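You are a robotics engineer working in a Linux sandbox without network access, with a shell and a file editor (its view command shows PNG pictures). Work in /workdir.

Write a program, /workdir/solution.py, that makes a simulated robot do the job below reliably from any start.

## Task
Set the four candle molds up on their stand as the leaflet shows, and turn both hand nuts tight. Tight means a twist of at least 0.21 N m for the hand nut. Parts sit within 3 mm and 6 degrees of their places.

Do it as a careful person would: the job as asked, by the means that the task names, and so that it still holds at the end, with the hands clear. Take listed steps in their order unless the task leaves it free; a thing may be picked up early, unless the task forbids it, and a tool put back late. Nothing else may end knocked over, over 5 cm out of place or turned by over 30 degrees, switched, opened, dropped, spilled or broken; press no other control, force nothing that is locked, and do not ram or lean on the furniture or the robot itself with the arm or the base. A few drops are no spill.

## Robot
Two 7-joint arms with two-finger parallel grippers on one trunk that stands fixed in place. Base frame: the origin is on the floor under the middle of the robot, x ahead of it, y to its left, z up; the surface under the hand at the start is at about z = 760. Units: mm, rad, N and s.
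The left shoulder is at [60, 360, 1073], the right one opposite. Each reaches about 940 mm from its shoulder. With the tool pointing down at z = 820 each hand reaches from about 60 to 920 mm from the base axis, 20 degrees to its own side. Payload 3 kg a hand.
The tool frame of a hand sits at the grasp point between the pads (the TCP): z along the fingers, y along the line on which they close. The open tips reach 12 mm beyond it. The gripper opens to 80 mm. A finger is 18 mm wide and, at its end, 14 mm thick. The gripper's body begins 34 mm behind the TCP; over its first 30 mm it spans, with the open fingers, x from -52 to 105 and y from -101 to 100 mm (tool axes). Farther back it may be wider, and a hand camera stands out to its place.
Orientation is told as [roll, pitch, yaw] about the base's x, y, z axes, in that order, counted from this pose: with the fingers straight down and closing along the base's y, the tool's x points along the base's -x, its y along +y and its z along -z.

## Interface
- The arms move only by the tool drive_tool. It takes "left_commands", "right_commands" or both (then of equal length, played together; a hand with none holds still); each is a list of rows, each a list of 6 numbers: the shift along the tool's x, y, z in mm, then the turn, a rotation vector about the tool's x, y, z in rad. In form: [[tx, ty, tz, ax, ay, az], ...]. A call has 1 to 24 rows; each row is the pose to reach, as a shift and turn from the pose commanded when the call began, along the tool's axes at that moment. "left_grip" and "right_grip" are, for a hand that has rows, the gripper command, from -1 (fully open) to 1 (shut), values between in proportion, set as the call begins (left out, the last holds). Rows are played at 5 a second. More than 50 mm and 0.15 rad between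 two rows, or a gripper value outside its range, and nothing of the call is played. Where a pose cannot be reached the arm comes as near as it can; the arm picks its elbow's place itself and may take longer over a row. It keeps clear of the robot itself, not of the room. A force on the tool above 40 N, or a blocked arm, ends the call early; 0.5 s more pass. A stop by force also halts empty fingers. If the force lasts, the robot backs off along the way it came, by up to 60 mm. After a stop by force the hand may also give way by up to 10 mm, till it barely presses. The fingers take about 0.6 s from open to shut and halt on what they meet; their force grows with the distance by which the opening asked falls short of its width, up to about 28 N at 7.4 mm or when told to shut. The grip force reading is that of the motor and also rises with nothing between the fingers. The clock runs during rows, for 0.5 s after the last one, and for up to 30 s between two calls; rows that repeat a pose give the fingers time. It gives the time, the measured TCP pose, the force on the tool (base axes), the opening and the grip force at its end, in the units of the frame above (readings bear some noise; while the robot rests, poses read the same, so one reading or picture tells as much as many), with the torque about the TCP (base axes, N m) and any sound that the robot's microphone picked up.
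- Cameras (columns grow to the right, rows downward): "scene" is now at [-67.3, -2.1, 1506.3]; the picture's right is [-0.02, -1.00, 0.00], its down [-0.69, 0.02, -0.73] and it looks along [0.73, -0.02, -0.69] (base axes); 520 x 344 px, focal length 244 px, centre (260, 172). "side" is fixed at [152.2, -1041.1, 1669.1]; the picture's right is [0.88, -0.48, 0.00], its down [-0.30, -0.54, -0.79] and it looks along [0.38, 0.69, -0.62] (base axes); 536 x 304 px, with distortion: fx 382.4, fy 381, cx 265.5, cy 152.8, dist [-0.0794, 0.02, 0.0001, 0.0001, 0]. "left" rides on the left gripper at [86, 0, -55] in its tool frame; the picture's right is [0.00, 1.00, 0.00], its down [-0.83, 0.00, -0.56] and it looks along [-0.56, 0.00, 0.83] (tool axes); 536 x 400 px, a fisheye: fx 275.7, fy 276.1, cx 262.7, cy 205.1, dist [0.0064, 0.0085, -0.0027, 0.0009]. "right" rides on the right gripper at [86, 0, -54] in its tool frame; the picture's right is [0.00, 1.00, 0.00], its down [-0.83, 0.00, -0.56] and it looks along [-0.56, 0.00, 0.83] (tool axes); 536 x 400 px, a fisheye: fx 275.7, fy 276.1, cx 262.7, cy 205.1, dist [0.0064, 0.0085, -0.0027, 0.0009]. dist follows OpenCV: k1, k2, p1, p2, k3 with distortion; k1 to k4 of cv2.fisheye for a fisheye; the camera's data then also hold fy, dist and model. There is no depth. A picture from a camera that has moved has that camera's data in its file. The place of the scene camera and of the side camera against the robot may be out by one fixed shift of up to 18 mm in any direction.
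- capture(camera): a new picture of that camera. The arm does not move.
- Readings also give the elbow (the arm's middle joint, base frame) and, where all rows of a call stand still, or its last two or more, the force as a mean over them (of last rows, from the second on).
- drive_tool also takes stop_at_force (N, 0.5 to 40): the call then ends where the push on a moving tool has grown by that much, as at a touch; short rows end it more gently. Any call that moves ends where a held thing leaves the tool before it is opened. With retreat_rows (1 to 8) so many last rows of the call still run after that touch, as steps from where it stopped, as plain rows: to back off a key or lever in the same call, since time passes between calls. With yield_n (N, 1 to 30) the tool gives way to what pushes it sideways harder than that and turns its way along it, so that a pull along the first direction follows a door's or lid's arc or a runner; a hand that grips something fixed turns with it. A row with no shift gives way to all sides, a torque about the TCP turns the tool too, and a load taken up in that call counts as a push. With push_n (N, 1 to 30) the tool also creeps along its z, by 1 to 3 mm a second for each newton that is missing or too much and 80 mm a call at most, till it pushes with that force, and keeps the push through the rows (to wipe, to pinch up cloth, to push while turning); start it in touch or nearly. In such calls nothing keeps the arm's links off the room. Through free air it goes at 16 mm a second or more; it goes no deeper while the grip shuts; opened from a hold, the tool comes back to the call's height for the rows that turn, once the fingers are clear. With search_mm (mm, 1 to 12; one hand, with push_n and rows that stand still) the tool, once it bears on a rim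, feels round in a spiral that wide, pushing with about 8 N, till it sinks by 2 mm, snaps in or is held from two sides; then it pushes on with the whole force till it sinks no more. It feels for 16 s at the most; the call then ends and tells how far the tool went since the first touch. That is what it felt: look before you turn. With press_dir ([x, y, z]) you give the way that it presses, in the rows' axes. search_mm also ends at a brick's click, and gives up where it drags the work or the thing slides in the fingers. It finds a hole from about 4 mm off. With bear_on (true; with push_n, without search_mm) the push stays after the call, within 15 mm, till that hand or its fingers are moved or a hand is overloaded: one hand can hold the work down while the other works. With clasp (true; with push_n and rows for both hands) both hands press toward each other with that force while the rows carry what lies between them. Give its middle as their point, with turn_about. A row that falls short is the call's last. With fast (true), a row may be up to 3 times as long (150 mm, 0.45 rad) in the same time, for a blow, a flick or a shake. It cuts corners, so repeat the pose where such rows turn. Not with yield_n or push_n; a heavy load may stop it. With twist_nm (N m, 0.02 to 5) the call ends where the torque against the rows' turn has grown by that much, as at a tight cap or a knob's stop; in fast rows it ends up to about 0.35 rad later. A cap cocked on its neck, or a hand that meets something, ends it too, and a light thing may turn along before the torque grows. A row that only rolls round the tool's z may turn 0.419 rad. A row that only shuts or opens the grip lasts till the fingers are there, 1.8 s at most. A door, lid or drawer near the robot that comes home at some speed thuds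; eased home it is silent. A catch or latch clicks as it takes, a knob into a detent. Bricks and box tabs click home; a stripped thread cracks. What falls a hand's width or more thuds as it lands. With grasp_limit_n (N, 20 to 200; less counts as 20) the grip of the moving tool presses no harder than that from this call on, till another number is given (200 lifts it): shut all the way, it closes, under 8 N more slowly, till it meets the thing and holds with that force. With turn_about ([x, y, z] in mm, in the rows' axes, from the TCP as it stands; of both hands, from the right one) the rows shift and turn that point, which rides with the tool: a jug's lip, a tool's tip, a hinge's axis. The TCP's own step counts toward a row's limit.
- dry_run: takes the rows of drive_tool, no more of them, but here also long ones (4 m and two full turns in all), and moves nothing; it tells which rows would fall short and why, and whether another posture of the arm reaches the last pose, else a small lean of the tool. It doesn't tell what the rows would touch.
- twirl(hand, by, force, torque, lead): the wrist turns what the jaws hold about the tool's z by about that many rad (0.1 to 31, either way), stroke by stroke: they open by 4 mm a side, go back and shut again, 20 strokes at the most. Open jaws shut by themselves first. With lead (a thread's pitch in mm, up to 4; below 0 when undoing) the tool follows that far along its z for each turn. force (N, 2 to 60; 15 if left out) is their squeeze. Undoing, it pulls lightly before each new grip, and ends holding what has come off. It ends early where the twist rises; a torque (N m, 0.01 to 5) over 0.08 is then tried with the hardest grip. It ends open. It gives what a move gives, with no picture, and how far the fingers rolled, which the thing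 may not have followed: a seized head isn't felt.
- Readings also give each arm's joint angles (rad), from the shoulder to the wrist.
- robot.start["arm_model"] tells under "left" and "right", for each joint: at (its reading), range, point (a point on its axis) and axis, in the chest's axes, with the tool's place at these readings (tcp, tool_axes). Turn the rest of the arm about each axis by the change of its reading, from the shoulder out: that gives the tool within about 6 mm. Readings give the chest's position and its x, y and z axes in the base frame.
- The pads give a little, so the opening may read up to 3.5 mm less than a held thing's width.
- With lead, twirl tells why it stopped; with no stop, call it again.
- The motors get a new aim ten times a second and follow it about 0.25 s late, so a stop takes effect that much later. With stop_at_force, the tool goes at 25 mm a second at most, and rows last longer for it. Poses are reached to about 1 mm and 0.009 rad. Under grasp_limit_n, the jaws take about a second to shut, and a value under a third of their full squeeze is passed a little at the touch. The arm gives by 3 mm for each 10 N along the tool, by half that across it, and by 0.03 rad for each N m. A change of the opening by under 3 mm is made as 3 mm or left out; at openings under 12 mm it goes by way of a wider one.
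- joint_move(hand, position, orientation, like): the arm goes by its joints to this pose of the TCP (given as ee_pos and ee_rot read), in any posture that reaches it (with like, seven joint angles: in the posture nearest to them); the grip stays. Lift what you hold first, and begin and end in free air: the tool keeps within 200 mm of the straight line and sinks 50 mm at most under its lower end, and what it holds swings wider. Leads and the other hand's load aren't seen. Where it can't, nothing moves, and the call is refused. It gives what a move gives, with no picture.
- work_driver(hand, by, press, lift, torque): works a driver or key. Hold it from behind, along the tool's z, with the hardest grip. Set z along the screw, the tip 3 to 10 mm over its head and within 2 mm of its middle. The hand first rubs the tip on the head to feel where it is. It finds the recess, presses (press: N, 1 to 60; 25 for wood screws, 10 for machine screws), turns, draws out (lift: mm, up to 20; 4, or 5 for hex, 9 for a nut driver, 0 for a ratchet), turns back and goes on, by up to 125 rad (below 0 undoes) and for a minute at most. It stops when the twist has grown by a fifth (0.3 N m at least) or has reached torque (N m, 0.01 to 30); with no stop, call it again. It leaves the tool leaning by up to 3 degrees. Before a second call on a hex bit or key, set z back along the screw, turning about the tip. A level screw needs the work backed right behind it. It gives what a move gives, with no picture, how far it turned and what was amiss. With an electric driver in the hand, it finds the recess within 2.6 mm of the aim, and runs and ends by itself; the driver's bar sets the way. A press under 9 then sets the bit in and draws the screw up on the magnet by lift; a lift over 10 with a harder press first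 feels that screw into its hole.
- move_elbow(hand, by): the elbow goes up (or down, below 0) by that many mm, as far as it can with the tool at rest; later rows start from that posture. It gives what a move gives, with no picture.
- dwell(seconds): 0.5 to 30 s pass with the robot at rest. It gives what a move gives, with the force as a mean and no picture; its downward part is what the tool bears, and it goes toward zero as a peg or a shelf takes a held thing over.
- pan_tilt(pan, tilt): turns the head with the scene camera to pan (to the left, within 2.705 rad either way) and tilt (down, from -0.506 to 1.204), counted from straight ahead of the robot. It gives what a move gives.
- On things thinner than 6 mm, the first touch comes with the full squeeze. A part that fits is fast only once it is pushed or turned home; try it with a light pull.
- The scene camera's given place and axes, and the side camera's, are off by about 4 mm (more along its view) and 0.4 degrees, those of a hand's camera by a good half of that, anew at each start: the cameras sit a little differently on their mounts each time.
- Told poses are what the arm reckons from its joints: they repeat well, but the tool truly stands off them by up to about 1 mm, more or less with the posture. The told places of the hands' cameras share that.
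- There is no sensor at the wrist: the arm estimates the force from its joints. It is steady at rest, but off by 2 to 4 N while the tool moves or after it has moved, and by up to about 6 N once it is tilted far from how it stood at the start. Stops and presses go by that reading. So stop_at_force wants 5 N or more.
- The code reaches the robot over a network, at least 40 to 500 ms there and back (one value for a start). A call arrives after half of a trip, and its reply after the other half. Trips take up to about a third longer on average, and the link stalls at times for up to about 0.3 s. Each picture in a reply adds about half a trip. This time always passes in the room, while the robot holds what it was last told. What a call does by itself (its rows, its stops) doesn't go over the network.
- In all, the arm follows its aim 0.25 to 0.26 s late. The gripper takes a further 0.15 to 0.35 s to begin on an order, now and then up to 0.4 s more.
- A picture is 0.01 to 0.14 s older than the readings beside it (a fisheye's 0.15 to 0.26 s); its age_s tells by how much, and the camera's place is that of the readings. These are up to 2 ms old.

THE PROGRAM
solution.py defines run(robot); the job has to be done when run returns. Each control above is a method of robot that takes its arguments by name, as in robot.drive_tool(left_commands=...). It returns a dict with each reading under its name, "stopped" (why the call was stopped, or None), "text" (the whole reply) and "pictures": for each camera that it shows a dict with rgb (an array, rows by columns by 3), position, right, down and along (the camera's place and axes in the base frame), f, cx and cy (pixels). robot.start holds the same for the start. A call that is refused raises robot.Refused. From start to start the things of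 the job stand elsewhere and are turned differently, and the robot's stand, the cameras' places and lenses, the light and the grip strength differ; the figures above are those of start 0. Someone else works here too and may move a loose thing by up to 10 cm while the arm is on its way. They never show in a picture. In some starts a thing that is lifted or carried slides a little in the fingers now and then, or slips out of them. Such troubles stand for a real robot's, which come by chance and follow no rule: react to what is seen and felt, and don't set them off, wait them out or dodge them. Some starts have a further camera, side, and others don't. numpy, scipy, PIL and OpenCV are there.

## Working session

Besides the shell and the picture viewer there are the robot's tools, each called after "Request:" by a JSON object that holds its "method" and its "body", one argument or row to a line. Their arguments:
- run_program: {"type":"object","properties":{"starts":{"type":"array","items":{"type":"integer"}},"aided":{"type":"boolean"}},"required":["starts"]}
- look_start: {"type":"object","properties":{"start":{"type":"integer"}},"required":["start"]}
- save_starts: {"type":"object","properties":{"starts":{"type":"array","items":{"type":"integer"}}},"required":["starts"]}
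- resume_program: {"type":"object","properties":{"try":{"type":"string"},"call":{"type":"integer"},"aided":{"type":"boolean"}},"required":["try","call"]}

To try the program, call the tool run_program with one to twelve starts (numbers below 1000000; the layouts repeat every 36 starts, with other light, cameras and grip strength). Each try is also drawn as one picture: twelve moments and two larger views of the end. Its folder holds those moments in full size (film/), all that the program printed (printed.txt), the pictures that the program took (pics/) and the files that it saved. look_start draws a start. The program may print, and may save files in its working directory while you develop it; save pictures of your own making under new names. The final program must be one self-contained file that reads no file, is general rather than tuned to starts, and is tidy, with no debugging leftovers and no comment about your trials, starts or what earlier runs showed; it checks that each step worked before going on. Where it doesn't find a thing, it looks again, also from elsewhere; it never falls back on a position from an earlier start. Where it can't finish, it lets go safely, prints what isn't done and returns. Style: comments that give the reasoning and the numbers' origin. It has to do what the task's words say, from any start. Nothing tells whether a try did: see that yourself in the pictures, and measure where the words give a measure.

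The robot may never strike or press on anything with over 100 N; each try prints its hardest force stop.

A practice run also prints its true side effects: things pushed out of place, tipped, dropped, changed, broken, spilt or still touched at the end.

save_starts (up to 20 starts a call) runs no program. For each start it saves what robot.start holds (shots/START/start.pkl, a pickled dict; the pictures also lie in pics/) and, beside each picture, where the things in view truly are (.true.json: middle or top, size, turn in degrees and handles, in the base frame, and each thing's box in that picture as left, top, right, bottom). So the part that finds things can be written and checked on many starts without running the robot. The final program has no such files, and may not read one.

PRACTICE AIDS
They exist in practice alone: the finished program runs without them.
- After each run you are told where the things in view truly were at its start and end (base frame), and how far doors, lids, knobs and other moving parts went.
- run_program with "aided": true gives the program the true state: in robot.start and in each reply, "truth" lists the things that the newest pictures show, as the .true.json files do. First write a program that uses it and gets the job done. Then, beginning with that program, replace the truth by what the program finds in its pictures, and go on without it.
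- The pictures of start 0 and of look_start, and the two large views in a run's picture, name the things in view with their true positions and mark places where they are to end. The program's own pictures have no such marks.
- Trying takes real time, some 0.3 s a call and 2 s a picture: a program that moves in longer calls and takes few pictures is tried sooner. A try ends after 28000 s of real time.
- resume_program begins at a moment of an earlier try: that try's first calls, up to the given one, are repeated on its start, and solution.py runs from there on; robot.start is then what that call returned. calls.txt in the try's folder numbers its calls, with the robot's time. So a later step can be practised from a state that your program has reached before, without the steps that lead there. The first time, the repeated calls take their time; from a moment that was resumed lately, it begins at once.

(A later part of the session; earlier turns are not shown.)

```bash
cd /workdir && ls && cat mk.py && cat dev_log.py && wc -l src/*.py
```

```text
cam.py
dbg.py
dev_exp.py
dev_log.py
dev_survey.py
ed.py
lay.py
lib0.py
lib1.py
mk.py
pics
rt.py
runs
rv.py
shots
solution.py
src
src_019
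src_021
start0
t1.py
t10.py
t11.py
t12.py
t13.py
t14.py
t15.py
t16.py
t17.py
t18.py
t19.py
t2.py
t20.py
t21.py
t22.py
t23.py
t24.py
t25.py
t26.py
t27.py
t28.py
t29.py
t3.py
t30.py
t31.py
t32.py
t33.py
t34.py
t35.py
t4.py
t5.py
t6.py
t7.py
t8.py
t9.py
v
import sys,glob,pickle
s=''.join(open(f).read() for f in sorted(glob.glob('/workdir/src/*.py')))
if 'final' not in sys.argv:
    d=open('/workdir/dev_log.py').read()
    if len(sys.argv)>2:
        st=pickle.load(open(f'/workdir/runs/{sys.argv[1]}/state.pkl','rb'))['states']; c=int(sys.argv[2])
        d=d.replace('RESUME=None','RESUME=(%d,%r)'%(c,pickle.dumps(st[c])))
    s+=d
open('/workdir/solution.py','w').write(s); compile(s,'solution.py','exec')


# ======== development harness ========
import pickle, time, os, traceback, sys
NAME={'plug':'mold plug','tube':'mold tube','nut':'hand nut','pin':'wick pin','bar':'clamp bar','stand':'mold stand'}
LOG=open('log.txt','w'); G={'truth':[],'calls':0,'t':0,'elbow':0,'views':[]}
def log(*a): print('[%d %.0fs]'%(G['calls'],G['t']),*a,file=LOG,flush=True)
np.set_printoptions(precision=1,suppress=True,linewidth=200)
class Spy:
    def __init__(s,r): s.r=r; s.start=r.start; s.Refused=r.Refused
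    def __getattr__(s,n):
        def call(**k):
            G['calls']+=1; r=getattr(s.r,n)(**k); G['t']=r.get('time',G['t'])
            if 'truth' in r and n=='capture': G['truth']=r['truth']
            if 'left_elbow' in r: G['elbow']=max(G['elbow'],r['left_elbow'][1])
            if r['stopped'] and 'stop_at_force' not in k or n=='twirl': log('  stop',n,r['stopped'],[l for l in r['text'].split('\n') if 'rolled' in l or 'strokes' in l],*([r[k['hand']+'_ee_pos'],r[k['hand']+'_torque']] if n=='twirl' else []))
            for l in r['text'].split('\n'):
                if 'sound' in l or 'heard' in l or 'left the' in l: log('  SOUND',l)
            return r
        return call
def true_near(kind,frame):
    c=frame.out(Z*({'stand':69}.get(kind) or HEIGHT[kind]/2)); T=[t for t in G['truth'] if t['name']==NAME.get(kind) and 'size' in t]
    if not T: return ''
    t=min(T,key=lambda t:np.linalg.norm(np.array(t['centre'])-c)); return 'err %s tilt %.1f/%d'%(c-t['centre'],frame.tilt,t['tilt'])
_fit=fit
def fit(views,kind,*a,**k):
    f=_fit(views,kind,*a,**k); f.serial=G['n']=G.get('n',0)+1; G[kind]=f; return f
_lp=leaning_pin
def leaning_pin(*a):
    G['pin']=f=_lp(*a); return f
_bp=best_pose
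def best_pose(v,kind,*a):
    f=_bp(v,kind,*a)
    if f: G[kind]=f
    return f
def wrap_(cls,name,after=None,before=None):
    f=getattr(cls,name)
    def g(s,*a,**k):
        if before: before(s,*a,**k)
        try: r=f(s,*a,**k)
        except Trouble as e:
            if after and cls is Scene: log('  FAIL',name,e,{k:'%.2f/%d'%(G[k].score,G[k].count) for k in HEIGHT if k in G})
            raise
        if after: after(s,r,*a,**k)
        return r
    setattr(cls,name,g)
sc=lambda k:'%.2f/%d'%(G[k].score,G[k].count)
def _look(h,v): G['views'].append(dict(call=G['calls'],side=h.side,tool=(v.tool.p,v.tool.R),gap=v.gap,mount=(h.mount.p,h.mount.R)))
wrap_(Hand,'look',_look)
wrap_(Hand,'feel',lambda h,r,*g,force:log('   feel',force,r,'off',h.pose.p-g[-1].p,'gap',h.gap,(h.stopped or '')[:60] if r and 'touch' not in (h.stopped or '') else ''))
wrap_(Scene,'follow',lambda s,r,p,v:log('   follow',p.kind,p.frame.p,sc(p.kind),true_near(p.kind,p.frame)))
wrap_(Scene,'follow_stand',lambda s,r,*a:log('   stand',s.stand.p,'%.2f'%s.stand.yaw,sc('stand')))
wrap_(Scene,'see_placed',lambda s,r,v,k,y,*a:log('   placed',k,y,r,(s.placed[k,y].p if r else s.stand.into(G[k].frame.p))-[0,y,SEAT[k]],sc(k),true_near(k,s.stand@s.placed[k,y]) if r else ''))
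wrap_(Job,'see_load',lambda j,r,v:log('   load',j.load.frame.p,sc(j.load.kind),(v.tool@j.load.frame).p,true_near(j.load.kind,v.tool@j.load.frame)))
wrap_(Scene,'see_stuck',lambda s,r,v,k,y:log('   stuck?',k,y,sc(k)))
wrap_(Job,'calibrate',lambda j,r,v:log(' calib',j.hand.side,j.hand.mount.p,G['stand'].frame.p,sc('stand')))
wrap_(Job,'inspect',lambda j,r,p,up:log(' inspect',p.kind,p.middle,'%.0f'%p.frame.tilt,up,sc(p.kind)))
wrap_(Job,'survey',lambda j,r:log('SURVEY board',j.scene.board.p,'block',j.scene.block.p,' '.join('%s(%d,%d,%d|%d)'%(p.kind,*p.middle,p.frame.tilt) for p in j.scene.loose),'missing',{k:j.scene.missing(k) for k in STEPS if j.scene.missing(k)}))
def _save(j,kind):
    hs=[{k:v for k,v in h.__dict__.items() if k!='robot'} for h in(j.right,j.left)]
    def plain(o):
        if isinstance(o,Frame): return ('F',o.p,o.R)
        if isinstance(o,Part): return ('P',plain(o.__dict__))
        if isinstance(o,dict): return {k:plain(v) for k,v in o.items()}
        if isinstance(o,(list,tuple)): return type(o)(plain(v) for v in o)
        return o
    G.setdefault('states',{})[G['calls']]=plain(dict(hands=hs,scene=j.scene.__dict__,side=j.hand.side,turns=j.nut_turns))
def _move(j,m,kind): log('MOVE',m.part.kind,m.hand.side,m.part.middle,'->',m.place if m.place is not None else m.put.p,'cost %.1f'%m.cost,'yaw %.0f->%.0f'%((m.frame@m.grip).yaw,m.put.yaw),'lean %.0f'%np.degrees(np.arctan2(-m.grip.R[2,0],-m.grip.R[2,2])))
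wrap_(Job,'next_move',_move,_save)
wrap_(Job,'turn_nut',before=lambda j,y,t:(_save(j,0),log('MOVE turn',y,t)))
_mv=Hand.move
def _fr(h,f): return '%s yaw %.0f z %s roll %.0f slack %.0f'%(f.p,f.yaw,np.round(f.R[:,2]*100),h.roll(f.p,f.R),h.slack(f.p,f.R[:,2]))
def _mvlog(h,*goals,**k):
    a=h.aim
    try: _mv(h,*goals,**k)
    except Trouble:
        log('  STUCK from',_fr(h,a),'at',_fr(h,h.pose),'goals',[_fr(h,g) for g in goals],[l for l in h.said.split('\n') if not l.startswith(('chest','head','right_' if h.sign>0 else 'left_'))]); raise
    if G.get('dry'): log('  moved',_fr(h,h.pose),[l for l in h.said.split('\n') if l.startswith((h.side+'_joint',h.side+'_elbow'))])
Hand.move=_mvlog
_print=print
def print(*a,**k):
    _print(*a,**k)
    if 'file' not in k: log('PRINT',*a)
MAX_TROUBLES=7
RESUME=None
def run(robot):
    j=Job(Spy(robot)); t=time.process_time()
    if RESUME:
        def back(o):
            if isinstance(o,tuple) and o and isinstance(o[0],str) and o[0]=='F': return Frame(o[1],o[2])
            if isinstance(o,tuple) and o and isinstance(o[0],str) and o[0]=='P': p=Part.__new__(Part); p.__dict__.update(back(o[1])); return p
            if isinstance(o,dict): return {k:back(v) for k,v in o.items()}
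            if isinstance(o,(list,tuple)): return type(o)(back(v) for v in o)
            return o
        s=back(pickle.loads(RESUME[1])); G['calls']=RESUME[0]
        for h,d in zip((j.right,j.left),s['hands']): h.__dict__.update(d)
        j.scene.__dict__.update(s['scene']); j.hand=getattr(j,s['side']); j.calibrated=True; j.nut_turns=s.get('turns',j.nut_turns)
        real=j.survey; j.survey=lambda:setattr(j,'survey',real); free=j.free_hand; j.free_hand=lambda:setattr(j,'free_hand',free)
    try: j.work()
    finally:
        log('END cpu %.0f'%(time.process_time()-t),'elbow',G['elbow'],sorted(j.scene.placed))
        pickle.dump(dict(views=G['views'],states=G.get('states')),open('state.pkl','wb'))
  175 src/a_geom.py
  278 src/b_fit.py
  161 src/c_hand.py
  112 src/d_find.py
  160 src/e_plan.py
  201 src/f_scene.py
  562 src/g_job.py
 1649 total
```

```bash
cd /workdir && cat src/g_job.py
```

```text
# ---------------------------------------------------------------------------
# The job
# ---------------------------------------------------------------------------
# Where each hand looks from, as (shift from the stand, yaw, lean). The right one covers the
# stand, the pins and the nuts, the left one the plugs and tubes. Both see the stand from
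# several sides, which tells how their cameras sit.
SURVEY = {
    "right": [((-40, 0, 200), 0, 0), ((-30, -30, 190), 90, -10), ((-10, 60, 190), 180, -25),
              ((-20, -200, 200), 170, -20), ((-110, -330, 200), 160, -10),
              ((0, -250, 200), 60, 0)],
    "left": [((-30, 300, 200), -180, -25), ((-120, 220, 200), -180, -15),
             ((-40, 160, 200), -110, -10), ((-70, 180, 200), -20, 0)],
}
HELD_GAP = {"plug": (22, 33), "pin": (9, 15), "tube": (32, 39), "bar": (44, 51), "nut": (27, 35)}
# Where to try when a part meets the rim of its place: steps along and across the camera's view,
# and their size in mm, which is about the play that the place leaves.
NUDGES = np.array([(0, 0), (0, 0), (1, 0), (-1, 0), (0, 1), (0, -1), (2, 0), (-2, 0)])
PLAY = {"plug": 1.5, "pin": 3.5, "tube": 1.5, "bar": 1.2, "nut": 1.2}
PITCH = 1.25       # mm, of the M8 studs
# N m to ask for, try by try. The wrist only estimates the twist, so these lie well over the
# 0.21 of the task; the pads slip on the nut at 0.3 to 0.4, so a weak grip needs the lower one.
TWISTS = (0.35, 0.35, 0.35, 0.27, 0.27)
PARK_CLEAR = 165.0  # from a parked hand to the other one's fence: half a hand, and a wrist
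MAX_TROUBLES = 10


class Move:
    """A planned carry: to a place on the stand, or with place None to a free spot."""

    def __init__(self, cost, hand, part, frame, take, put, place=None):
        self.cost, self.hand, self.part, self.put, self.place = cost, hand, part, put, place
        self.frame, self.grip = frame, frame.inv() @ take


class Job:
    def __init__(self, robot):
        self.robot, self.scene = robot, Scene()
        self.right, self.left = Hand(robot, "right"), Hand(robot, "left")
        self.right.fence, self.left.fence = 185, -265
        self.hand = self.left     # the one at work; the other is parked
        self.load = None          # the part that it holds, in the tool's frame
        self.taken_from = self.taken_as = None     # its pose at the pick: on the desk, and held
        self.calibrated = False
        # A nut that is tightened alone levers the bar's far end up. So one is only run down,
        # then both are tightened, and the first of them is tried once more.
        self.nut_turns = [(STUD_Y[0], False), (STUD_Y[1], True), (STUD_Y[0], True),
                          (STUD_Y[1], True)]

    # -- Getting about ------------------------------------------------------
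    def lowest(self, R):
        """How far below the TCP the hand and its load reach when it is turned so."""
        points = [hand_skin(self.hand.gap)]
        if self.load:
            points.append(part_skin(self.load.kind, self.load.frame, 8.0))
        return -(np.vstack(points) @ R[2]).min()

    def aloft(self, pose, *turned):
        """The pose, at the height at which everything passes 20 mm over the tallest things."""
        floor = DESK_Z + BOARD[2] if self.scene.stand is None else self.scene.stand.p[2]
        z = floor + RACK_TOP + 20 + max(self.lowest(f.R) for f in (pose,) + turned)
        return self.hand.within(pose.moved(max(0.0, z - pose.p[2]) * Z), 3)

    def fly(self, goal):
        """Goes up, across and down to the goal; near either end it keeps to the vertical."""
        start, rise = self.hand.aim, RISE[self.load.kind] if self.load else 40
        ends = []
        for end, other in ((start, goal), (goal, start)):
            top = self.aloft(end, other)
            drawn_in = np.linalg.norm((top.p - end.p)[:2]) > 1 and top.p[2] > end.p[2] + rise
            ends.append([end.moved(rise * Z)] * int(drawn_in) + [top] * int(top.p[2] > end.p[2] + 1))
        self.hand.move(*ends[0], *ends[1][::-1], goal)

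    def park(self):
        """Takes the hand high up to its side. Kept ahead, the left elbow stays off the wall."""
        if self.hand is self.left:
            self.fly(Frame((660, self.right.fence + PARK_CLEAR, 1200), tool_axes(-90)))
        else:
            self.fly(Frame((560, self.left.fence - PARK_CLEAR, 1200), tool_axes(90)))

    def use(self, hand):
        if hand is not self.hand:
            self.park()
            self.hand = hand

    def look_from(self, point, yaw, lean):
        try:
            self.fly(self.hand.within(Frame(point, tool_axes(yaw, lean)), 15))
        except Trouble:      # an arm that only falls short still takes a useful picture
            if self.hand.stopped:
                raise
        return self.hand.look()

    # -- Looking ------------------------------------------------------------
    def find_stand(self):
        """Looks over the middle of the desk first, then to either side."""
        views = []
        for y in (-170, -30, -310) if self.hand is self.right else (-30, -130, 100):
            views.append(self.look_from((680, y, 1040), 0, -10))
            if self.scene.find_stand(views):
                return views
        raise Trouble("the stand was not found")

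    def survey(self):
        """Finds the stand, the board and every part that is not yet in its place."""
        scene = self.scene
        scene.loose = []
        self.use(self.right)
        self.hand.grip(80)
        views = self.find_stand()
        centre = scene.stand.p if scene.board is None else scene.board.out((60, 0, BOARD[2]))
        for hand in (self.right, self.left):
            self.use(hand)
            hand.grip(80)
            own = [self.look_from(centre + shift, *turned) for shift, *turned in SURVEY[hand.side]]
            own = views + own if hand is self.right else own
            if not self.calibrated:
                self.calibrate(own)
            views = own if hand is self.right else views + own
        self.calibrated = True
        if scene.board is None:
            scene.find_board(views)
            self.right.fence = scene.board.p[1] + BOARD[1] + 10
            self.left.wall = scene.board.p[1] + WALL
        step = scene.step()
        near = {y: nearest_views(views, scene.seat(step, y).out(HEIGHT[step] / 2 * Z))
                for y in (scene.open_places(step) if step else ())}
        near = {y: near[y] for y in near if not scene.see_placed(near[y], step, y)}
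        for raised in (False, True):      # tall things first, as they hide the low ones
            doubts = [(kind, found) for kind in ("pin", "tube", "bar", "plug", "nut")
                      for found in scene.search(views, kind, raised)]
            for kind, found in doubts:
                if scene.missing(kind) > 0 and scene.has_room(kind, found.frame, 6):
                    self.inspect(Part(kind, found.frame), raised)
        for y in near:
            if scene.missing(step) > 0:
                scene.see_stuck(near[y], step, y)

    def calibrate(self, views):
        """The camera sits up to 3 mm off its told place. The right hand's view sets the stand."""
        first = self.hand is self.right
        free = freedom((6, 6, 4), (0, 0, 2)) if first else freedom((0.7, 0.7, 0.7), (0, 0, 0.1))
        found = fit(views, "stand", self.scene.stand, free, windows=(8, 6, 4, 2.5, 2, 2),
                    mount=Frame())
        if found.score < 0.5:
            raise Trouble("the stand is not where it was seen")
        self.hand.mount = found.mount
        for view in views:
            view.eye = view.told @ found.mount
        if first:
            self.scene.stand = found.frame

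    def inspect(self, part, raised):
        """Looks at a tipped or doubtful part from three sides, and lists it if it is real."""
        scene, point = self.scene, part.middle + 100 * Z
        self.use(max((self.right, self.left), key=lambda hand: hand.slack(point, -Z)))
        hand, clutter, views = self.hand, Clutter(scene.things()), []
        hand.grip(80)
        for roll, lean in ((-90, 0), (0, 0), (130, -15)):
            yaw = hand.sign * roll - hand.roll(point, DOWN)
            pose = hand.within(Frame(point, tool_axes(yaw, lean)), 10)
            while clutter.clearance(hand, pose.p[None], pose.R[None], 80)[0] < 20:
                pose = hand.within(pose.moved(15 * Z), 10)
            self.fly(pose)
            views.append(hand.look())
        spot = Frame((*part.middle[:2], scene.stand.p[2] + 20 * raised), rot_z(part.frame.yaw))
        starts = [part.frame]
        if part.kind in ("plug", "nut"):
            starts += resting_poses(part.kind, spot, False) + resting_poses(part.kind, spot, True)
        found = best_pose(views, part.kind, starts, scene.things())
        if found.score > 0.68:
            scene.claim(part.kind, found.frame)

    def see_load(self, view):
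        """Measures the part in the fingers, where it may have slid since the pick."""
        kind, held = self.load.kind, self.taken_as
        self.check_grip()
        if kind == "pin":      # the camera sees its sideways lean; the other is known from the pick
            leans = [Frame(held.p * [1, 0, 1] + tip * Y, turn(swing_to(
                held.R[:, 2], unit(held.R[:, 2] * [115, 0, 115] + (knob - tip) * Y))) @ held.R)
                for knob in (-0.5, 0, 0.5) for tip in np.arange(-8, 8.1, 0.4)]
            self.load.frame = max(leans, key=lambda f: rod_contrast(view, view.tool @ f))
            return
        # The grip flattens a rubber plug to the jaws' opening.
        flat = np.diag([1, min(1, view.gap / 29.7) if kind == "plug" else 1, 1])
        start = view.tool @ Frame(R=flat) @ held
        # Between the pads a part can only slide, mostly downward, and turn about the closing line.
        spin = 1.0 if kind == "bar" else 0.1
        firm = freedom((0.4, 0.4, 0.4), (0.1, 0.15, spin), view.tool.R)
        slid = freedom((1.5, 0.3, 1.5), (0.1, 2.0, spin), view.tool.R)
        fits = [fit([view], kind, start.moved(-down * Z), free, pivot=held.into(3.5 * Z)[2])
                for down, free in [(0, firm)] + [(down, slid) for down in (0, 3, 6, 10)]]
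        fits[0].merit += 0.07 * fits[0].count      # in doubt it has not slid
        found = max(fits, key=lambda f: f.merit)
        if found.score > 0.55:
            turned = found.frame.R @ np.linalg.inv(start.R)
            self.load.frame = view.tool.inv() @ Frame(found.frame.p, turned @ view.tool.R @ held.R)

    def check_grip(self):
        low, high = HELD_GAP[self.load.kind]
        if not low < self.hand.gap < high:
            raise Trouble(f"the {self.load.kind} is not in the fingers (opening {self.hand.gap})")

    # -- Choosing the next move -----------------------------------------------
    def takes(self, hand, part, leans, without=()):
        """Yields (lean, cost, the part's frame, the tool's pose). A tube has two like ends."""
        clutter, frames = Clutter(self.scene.things(part, *without)), [part.frame]
        if part.kind == "tube" and part.frame.tilt > 45:
            frames.append(part.frame @ Frame(TUBE_H * Z, turn(np.pi * X)))
        for frame in frames:
            for lean, (cost, pose) in ways_to_take(hand, part.kind, frame, clutter, leans).items():
                yield lean, cost + 2 * (hand is not self.hand), frame, pose

    def puts(self, hands, kind, seats, leans, but=None):
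        """All ways onto {place: seat}, as (cost, hand, place, lean, pose), the cheapest first."""
        clutter = Clutter(self.scene.things(but))
        ways = [(cost + 3 * abs(lean) * (kind == "nut"), hand, place, lean, pose)
                for hand in hands for place, seat in seats.items() for lean, (cost, pose) in
                ways_to_put(hand, kind, seat, clutter, leans).items()]
        return sorted(ways, key=lambda way: way[0])

    def moves_to_stand(self, kind):
        """Costs count from the cheapest way to put a part there, as that cannot be avoided."""
        scene, leans = self.scene, leans_for(kind, True)
        seats = {y: scene.seat(kind, y) for y in scene.open_places(kind)}
        puts = self.puts((self.right, self.left), kind, seats, leans)
        return [Move(cost + put_cost - puts[0][0], hand, part, frame, take, put, y)
                for hand in (self.right, self.left) if any(way[1] is hand for way in puts)
                for part in scene.loose if part.kind == kind
                for lean, cost, frame, take in self.takes(hand, part, leans)
                for put_cost, put_hand, y, put_lean, put in puts
                if put_hand is hand and put_lean == lean]

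    def free_spots(self, clutter, near, shun=np.zeros((0, 3))):
        """A few places on the board with room round them, best where both hands reach."""
        cells = np.mgrid[-120:61:15, -320:321:15].reshape(2, -1).T
        points = self.scene.board.out(np.c_[cells, np.full(len(cells), BOARD[2])])
        taken = np.vstack([clutter.points, shun])
        low = cKDTree(taken[:, :2]).query(points[:, :2])[0]
        tall = cKDTree(taken[taken[:, 2] > points[0, 2] + 35, :2]).query(points[:, :2])[0]
        reach = np.minimum(*(hand.slack(points + 30 * Z, -Z) for hand in (self.right, self.left)))
        worth = (np.minimum(low, 50) + np.minimum(tall, 110) + 0.5 * np.minimum(reach, 20)
                 - 0.05 * np.linalg.norm(points - near, axis=1))
        worth[low < 30] = -np.inf
        found = []
        while len(found) < 3 and np.isfinite(worth.max()):
            found.append(Frame(points[np.argmax(worth)]))
            worth[np.linalg.norm(points - found[-1].p, axis=1) < 60] = -np.inf
        return found

    def moves_aside(self, part, *shun):
        """Moves that stand a part up at a free spot; a low one may be let go leaning.

        A nut that lies upside down is laid on its side first, as no wrist turns it right over.
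        """
        if part.kind not in STANDS_UP or part.moves > 2:
            return []
        over = part.kind == "nut" and part.frame.tilt > 150
        least, most = (89, 91) if over else (0, STANDS_UP[part.kind])
        spots = dict(enumerate(self.free_spots(Clutter(self.scene.things()), part.middle, *shun)))
        moves = []
        for hand in (self.right, self.left):
            takes = list(self.takes(hand, part, LEANS + 180 * over))
            puts = self.puts([hand], part.kind, spots, LEANS, part) if takes else []
            moves += [Move(cost + put_cost + 0.5 * abs(wrap(lean - put_lean)) + 15 * part.moves,
                           hand, part, frame, take, put)
                      for lean, cost, frame, take in takes for put_cost, _, _, put_lean, put in puts
                      if least <= abs(wrap(lean - put_lean)) <= most]
        return moves

    def moves_to_make_room(self, parts):
        """Moves that take a tube away from where a hand would be to pick one of these parts."""
        scene = self.scene
        tubes = [other for other in scene.loose if other.kind == "tube" and other not in parts]
        wishes = [(cost, hand, pose) for hand in (self.right, self.left) for part in parts
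                  for _, cost, _, pose in self.takes(hand, part, LEANS, tubes)]
        if not wishes or not tubes:
            return []
        _, hand, pose = min(wishes, key=lambda wish: wish[0])
        wrist = hand.wrist(pose.p, pose.R[:, 2])
        arm = wrist + np.arange(0, 200, 20)[:, None] * unit(hand.shoulder - wrist)
        shun = np.vstack([pose.out(hand_skin(50)), arm - 65 * Z])
        shun = shun[shun[:, 2] < scene.stand.p[2] + TUBE_H + 25]
        near = cKDTree(shun[:, :2])
        return [move for tube in tubes if near.query(tube.middle[:2])[0] < TUBE_R + 30
                for move in self.moves_aside(tube, shun)]

    def next_move(self, kind):
        """The cheapest carry to the stand, else one that makes such a carry possible, or None."""
        def cheapest(moves):
            return min(moves, key=lambda move: move.cost, default=None)

        direct = cheapest(self.moves_to_stand(kind))
        if direct and direct.cost < 30:
            return direct
        parts = [part for part in self.scene.loose if part.kind == kind]
        moves = [move for part in parts for move in self.moves_aside(part)]
        if not moves or cheapest(moves).cost > 35:
            moves += self.moves_to_make_room(parts)
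        aside = cheapest(moves)
        if direct and (not aside or direct.cost < aside.cost + 25):
            return direct
        return aside

    def pushes(self, part):
        """Yields (cost, hand, start, shift) for pushes after which a hand can take the part."""
        clutter, hands = Clutter(self.scene.things(part)), (self.right, self.left)
        axis = part.frame.R[:, 2 if part.frame.tilt > 45 else 0]
        for heading in np.degrees(np.arctan2(axis[1], axis[0])) + np.arange(0, 360, 90):
            for hand in hands:
                ways = list(ways_to_push(hand, part.kind, part.frame, heading, clutter))
                for cost, start, shift in ways[:1:-3]:
                    there = Part(part.kind, part.frame.moved(shift - RUN_UP * unit(shift)))
                    takes = [take[1] for h in hands for take in self.takes(h, there, LEANS, [part])]
                    if takes:
                        yield cost + min(takes) + 0.03 * np.linalg.norm(shift), hand, start, shift

    # -- Handling -------------------------------------------------------------
    def take(self, move):
        """Picks the part up, measuring it three times on the way down."""
        hand, scene, part, views = self.hand, self.scene, move.part, []

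        def measure():
            views.append(hand.look())
            scene.follow(part, views)
            return part.frame @ move.grip

        part.frame = move.frame
        self.fly(self.aloft(part.frame @ move.grip))
        hand.grip(WIDTH[part.kind] + OPEN_BY)
        self.fly(measure().moved(35 * Z))
        pose = measure()
        if hand.feel(pose.moved(25 * Z), pose, force=10):
            raise Trouble(f"the fingers met something on the way to a {part.kind}")
        if np.linalg.norm(measure().p - pose.p) > 3:
            raise Trouble(f"a {part.kind} has shifted between the fingers")
        hand.grip(0)
        # The pads draw the part into their middle plane.
        held = hand.pose.inv() @ part.frame
        axis = held.R[:, 2]
        held = Frame(held.p * [1, 0, 1], turn(swing_to(axis, unit(axis * [1, 0, 1]))) @ held.R)
        self.load = Part(part.kind, held, part.hole)
        self.load.moves, self.taken_from, self.taken_as = part.moves, part.frame, held
        scene.loose.remove(part)
        self.check_grip()
        hand.move(pose.moved(30 * Z), step=15)

    def holding(self, seat, pose, height):
        """The tool's pose, near the given one, that holds the load upright over a seat."""
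        R = pose.R @ self.load.frame.R
        R = turn(swing_to(R[:, 2], Z)) @ R
        if self.load.kind == "bar":
            R = rot_z(wrap(seat.yaw - Frame(R=R).yaw, 180)) @ R
        return Frame(seat.p + height * Z, R) @ self.load.frame.inv()

    def insert(self, y, pose):
        """Sets the load into its place. Where it meets a rim, it looks again and tries beside."""
        hand, scene, kind = self.hand, self.scene, self.load.kind
        depth = MOUTH[kind] - SEAT[kind]

        def at(height, nudge=(0, 0)):
            across = rot_z(pose.yaw) @ (*nudge, 0)
            return self.holding(scene.seat(kind, y).moved(across), pose, height)

        def measure(view):
            in_hand = [(kind, view.tool @ self.load.frame)]
            scene.follow_stand([view], in_hand)
            if kind in ("pin", "tube"):
                scene.see_placed([view], "plug", y, in_hand)

        def height():
            self.check_grip()
            return (hand.pose @ self.load.frame).p[2] - scene.seat(kind, y).p[2]

        # The load is measured high up: near its place, shadows and mirrorings bend its outline.
        # The bar would hide the stand, so it waits beside it.
        over = self.aloft(self.holding(self.taken_from, pose, 0) if kind == "bar" else at(0))
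        for nudge in NUDGES * PLAY[kind]:
            self.fly(over)
            view = hand.look()
            self.see_load(view)
            measure(view)
            self.fly(at(RACK_TOP + 8 - SEAT[kind] if kind in ("tube", "bar") else depth + 8))
            if kind == "tube" and hand.feel(at(depth + 8), force=8):
                raise Trouble("the tube met something on its way over the pin")
            if kind != "bar":
                measure(hand.look())
            start = height()
            hand.feel(at(start - 3, nudge), at(-4, nudge), force=6)
            for force in (12, 18):      # past the rim, but wedged
                if 0.8 < height() < depth - 0.5:
                    hand.feel(hand.aim.moved(-12 * Z), force=force)
            if height() < 0.4 * depth:
                return
            hand.move(hand.aim.moved((start - height()) * Z), step=15)
        raise Trouble(f"the {kind} does not go into its place")

    def let_go(self):
        self.hand.grip(WIDTH[self.load.kind] + 8)
        self.load = None
        self.hand.move(self.hand.aim.moved(40 * Z), step=20)

    def lower(self, pose):
        """Lowers the load till it touches down under this pose, and lets it go."""
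        low = part_skin(self.load.kind, pose @ self.load.frame, 4.0)[:, 2].min()
        pose = pose.moved((self.scene.stand.p[2] - low) * Z)
        self.fly(pose.moved(22 * Z))
        self.check_grip()
        self.hand.feel(pose.moved(-5 * Z), force=5)
        self.let_go()

    def set_aside(self, pose):
        """Stands the load on the board, and finds it again when it is free."""
        scene, load = self.scene, self.load
        self.lower(pose)
        spot = Frame((*Part(load.kind, pose @ load.frame).middle[:2], scene.stand.p[2]))
        starts = [start.moved((dx, dy, 0)) for start in resting_poses(load.kind, spot, False)
                  for dx, dy in ((0, 0), (6, 0), (-6, 0), (0, 6), (0, -6))]
        found = best_pose([self.hand.look()], load.kind, starts, scene.things())
        if found.score < 0.7:
            raise Trouble(f"the {load.kind} does not stand where it was set down")
        scene.loose.append(Part(load.kind, Frame((*found.frame.p[:2], spot.p[2]), found.frame.R)))
        scene.loose[-1].moves = load.moves + 1

    def ways_down(self, seats):
        """The ways onto these seats for the load, leaning in the fingers as it does now."""
        axis = self.load.frame.R[:, 2]
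        lean = np.degrees(np.arctan2(-axis[0], -axis[2]))
        return self.puts([self.hand], self.load.kind, seats, [lean])

    def carry(self, kind):
        """Takes a part of this kind to the stand, or moves one that helps toward that."""
        move = self.next_move(kind)
        if move is None:
            self.push_clear(kind)
            raise Trouble(f"no {kind} was found that a hand can take to the stand")
        scene, y = self.scene, move.place
        self.use(move.hand)
        self.take(move)
        if y is None:
            return self.set_aside(move.put)
        try:
            self.insert(y, move.put)
        except Trouble as trouble:      # with the part still in hand, the stand may have moved
            self.check_grip()
            print("Trying again:", trouble)
            self.find_stand()
            ways = self.ways_down({y: scene.seat(kind, y) for y in scene.open_places(kind)})
            if not ways:
                raise
            _, _, y, _, pose = ways[0]
            self.insert(y, pose)
        self.let_go()
        self.see_in_place(kind, y)

    def push_clear(self, kind):
        """The last resort for a part that has fallen where no grasp fits."""
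        pushes = [push for part in self.scene.loose if part.kind == kind
                  for push in self.pushes(part)]
        if pushes:
            _, hand, start, shift = min(pushes, key=lambda push: push[0])
            self.use(hand)
            hand.grip(0)
            self.fly(start.moved(40 * Z))
            if not hand.feel(start, force=8):
                hand.feel(start.moved(shift), force=8)
            hand.move(hand.aim.moved(40 * Z - 5 * unit(shift)), step=15)

    def see_in_place(self, kind, y):
        view = self.hand.look()
        self.scene.placed.pop((kind, y), None)
        self.scene.follow_stand([view], [(kind, self.scene.seat(kind, y))])
        if not self.scene.see_placed([view], kind, y):
            raise Trouble(f"the {kind} is not seen in its place")

    def twirl(self, by, twist):
        """Turns the nut between the fingers; tells whether the twist rose that high."""
        hand = self.hand
        while by > 1:
            reply = self.robot.twirl(hand=hand.side, by=float(min(by, 31)), force=20, torque=twist,
                                     lead=PITCH)
            hand.read(reply)
            hand.aim = hand.pose
            if hand.stopped:
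                return "torque" in hand.stopped
            by -= max(reply["fingers rolled"], 1)
        return False

    def turn_nut(self, y, tight):
        """Turns a nut tight, or only runs it down to about a millimetre over the bar."""
        scene = self.scene

        def seat():
            return scene.stand @ Frame((0, y, scene.placed["nut", y].p[2]))

        ways = self.puts((self.right, self.left), "nut", {y: seat()}, leans_for("nut", True),
                         ("nut", y))
        if not ways:
            raise Trouble("no hand reaches a nut on its stud")
        _, hand, _, _, pose = ways[0]
        grip, done = seat().inv() @ pose, False
        self.use(hand)
        for twist in TWISTS + (None,):
            self.fly((seat() @ grip).moved(RISE["nut"] * Z))
            hand.grip(WIDTH["nut"] + OPEN_BY)
            self.see_in_place("nut", y)
            over = scene.placed["nut", y].p[2] - NUT_DOWN
            if over < 2 and (done or not tight):
                return
            if twist is None:
                raise Trouble("a nut does not come down tight")
            if hand.feel((seat() @ grip).moved(20 * Z), seat() @ grip, force=10):
                raise Trouble("the fingers met something on the way to a nut")
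            done = self.twirl((over + (3 if tight else -1)) / PITCH * 2 * np.pi, twist)
            hand.move(hand.aim.moved(RISE["nut"] * Z), step=15)

    def free_hand(self):
        """Gets the hand up and empty. A bar goes back on its rests, the rest to a free spot."""
        hand = self.hand
        try:
            self.fly(self.aloft(hand.aim))
        except Trouble:      # the way straight up is barred: rise toward the shoulder
            hand.move(self.aloft(hand.aim.moved(80 * unit(hand.shoulder - hand.aim.p))))
        if self.load and hand.gap > 5:
            seats = [self.taken_from] if self.load.kind == "bar" else self.free_spots(
                Clutter(self.scene.things()), hand.aim.p)
            ways = self.ways_down(dict(enumerate(seats)))
            as_held = hand.aim.moved(seats[0].p - (hand.aim @ self.load.frame).p)
            self.lower(ways[0][-1] if ways else hand.within(as_held, 5))
        self.load = None

    def work(self):
        troubles, lost = 0, True
        while troubles < MAX_TROUBLES:
            try:
                if lost:
                    self.free_hand()
                    self.survey()
                    lost = False
                if self.scene.step():
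                    self.carry(self.scene.step())
                elif self.nut_turns:
                    self.turn_nut(*self.nut_turns[0])
                    self.nut_turns.pop(0)
                else:
                    break
            except (Trouble, self.robot.Refused) as trouble:
                print("Looking again:", trouble)
                troubles, lost = troubles + 1, True
        try:
            self.free_hand()
            self.park()
        except (Trouble, self.robot.Refused) as trouble:
            print("The hand is not parked:", trouble)
        undone = [f"{len(self.scene.open_places(kind))} {kind}(s) not in place" for kind in STEPS
                  if self.scene.open_places(kind)] + ["the nuts not tight"] * bool(self.nut_turns)
        print("Not done: " + ", ".join(undone) if undone else "Done.")


def run(robot):
    Job(robot).work()
```

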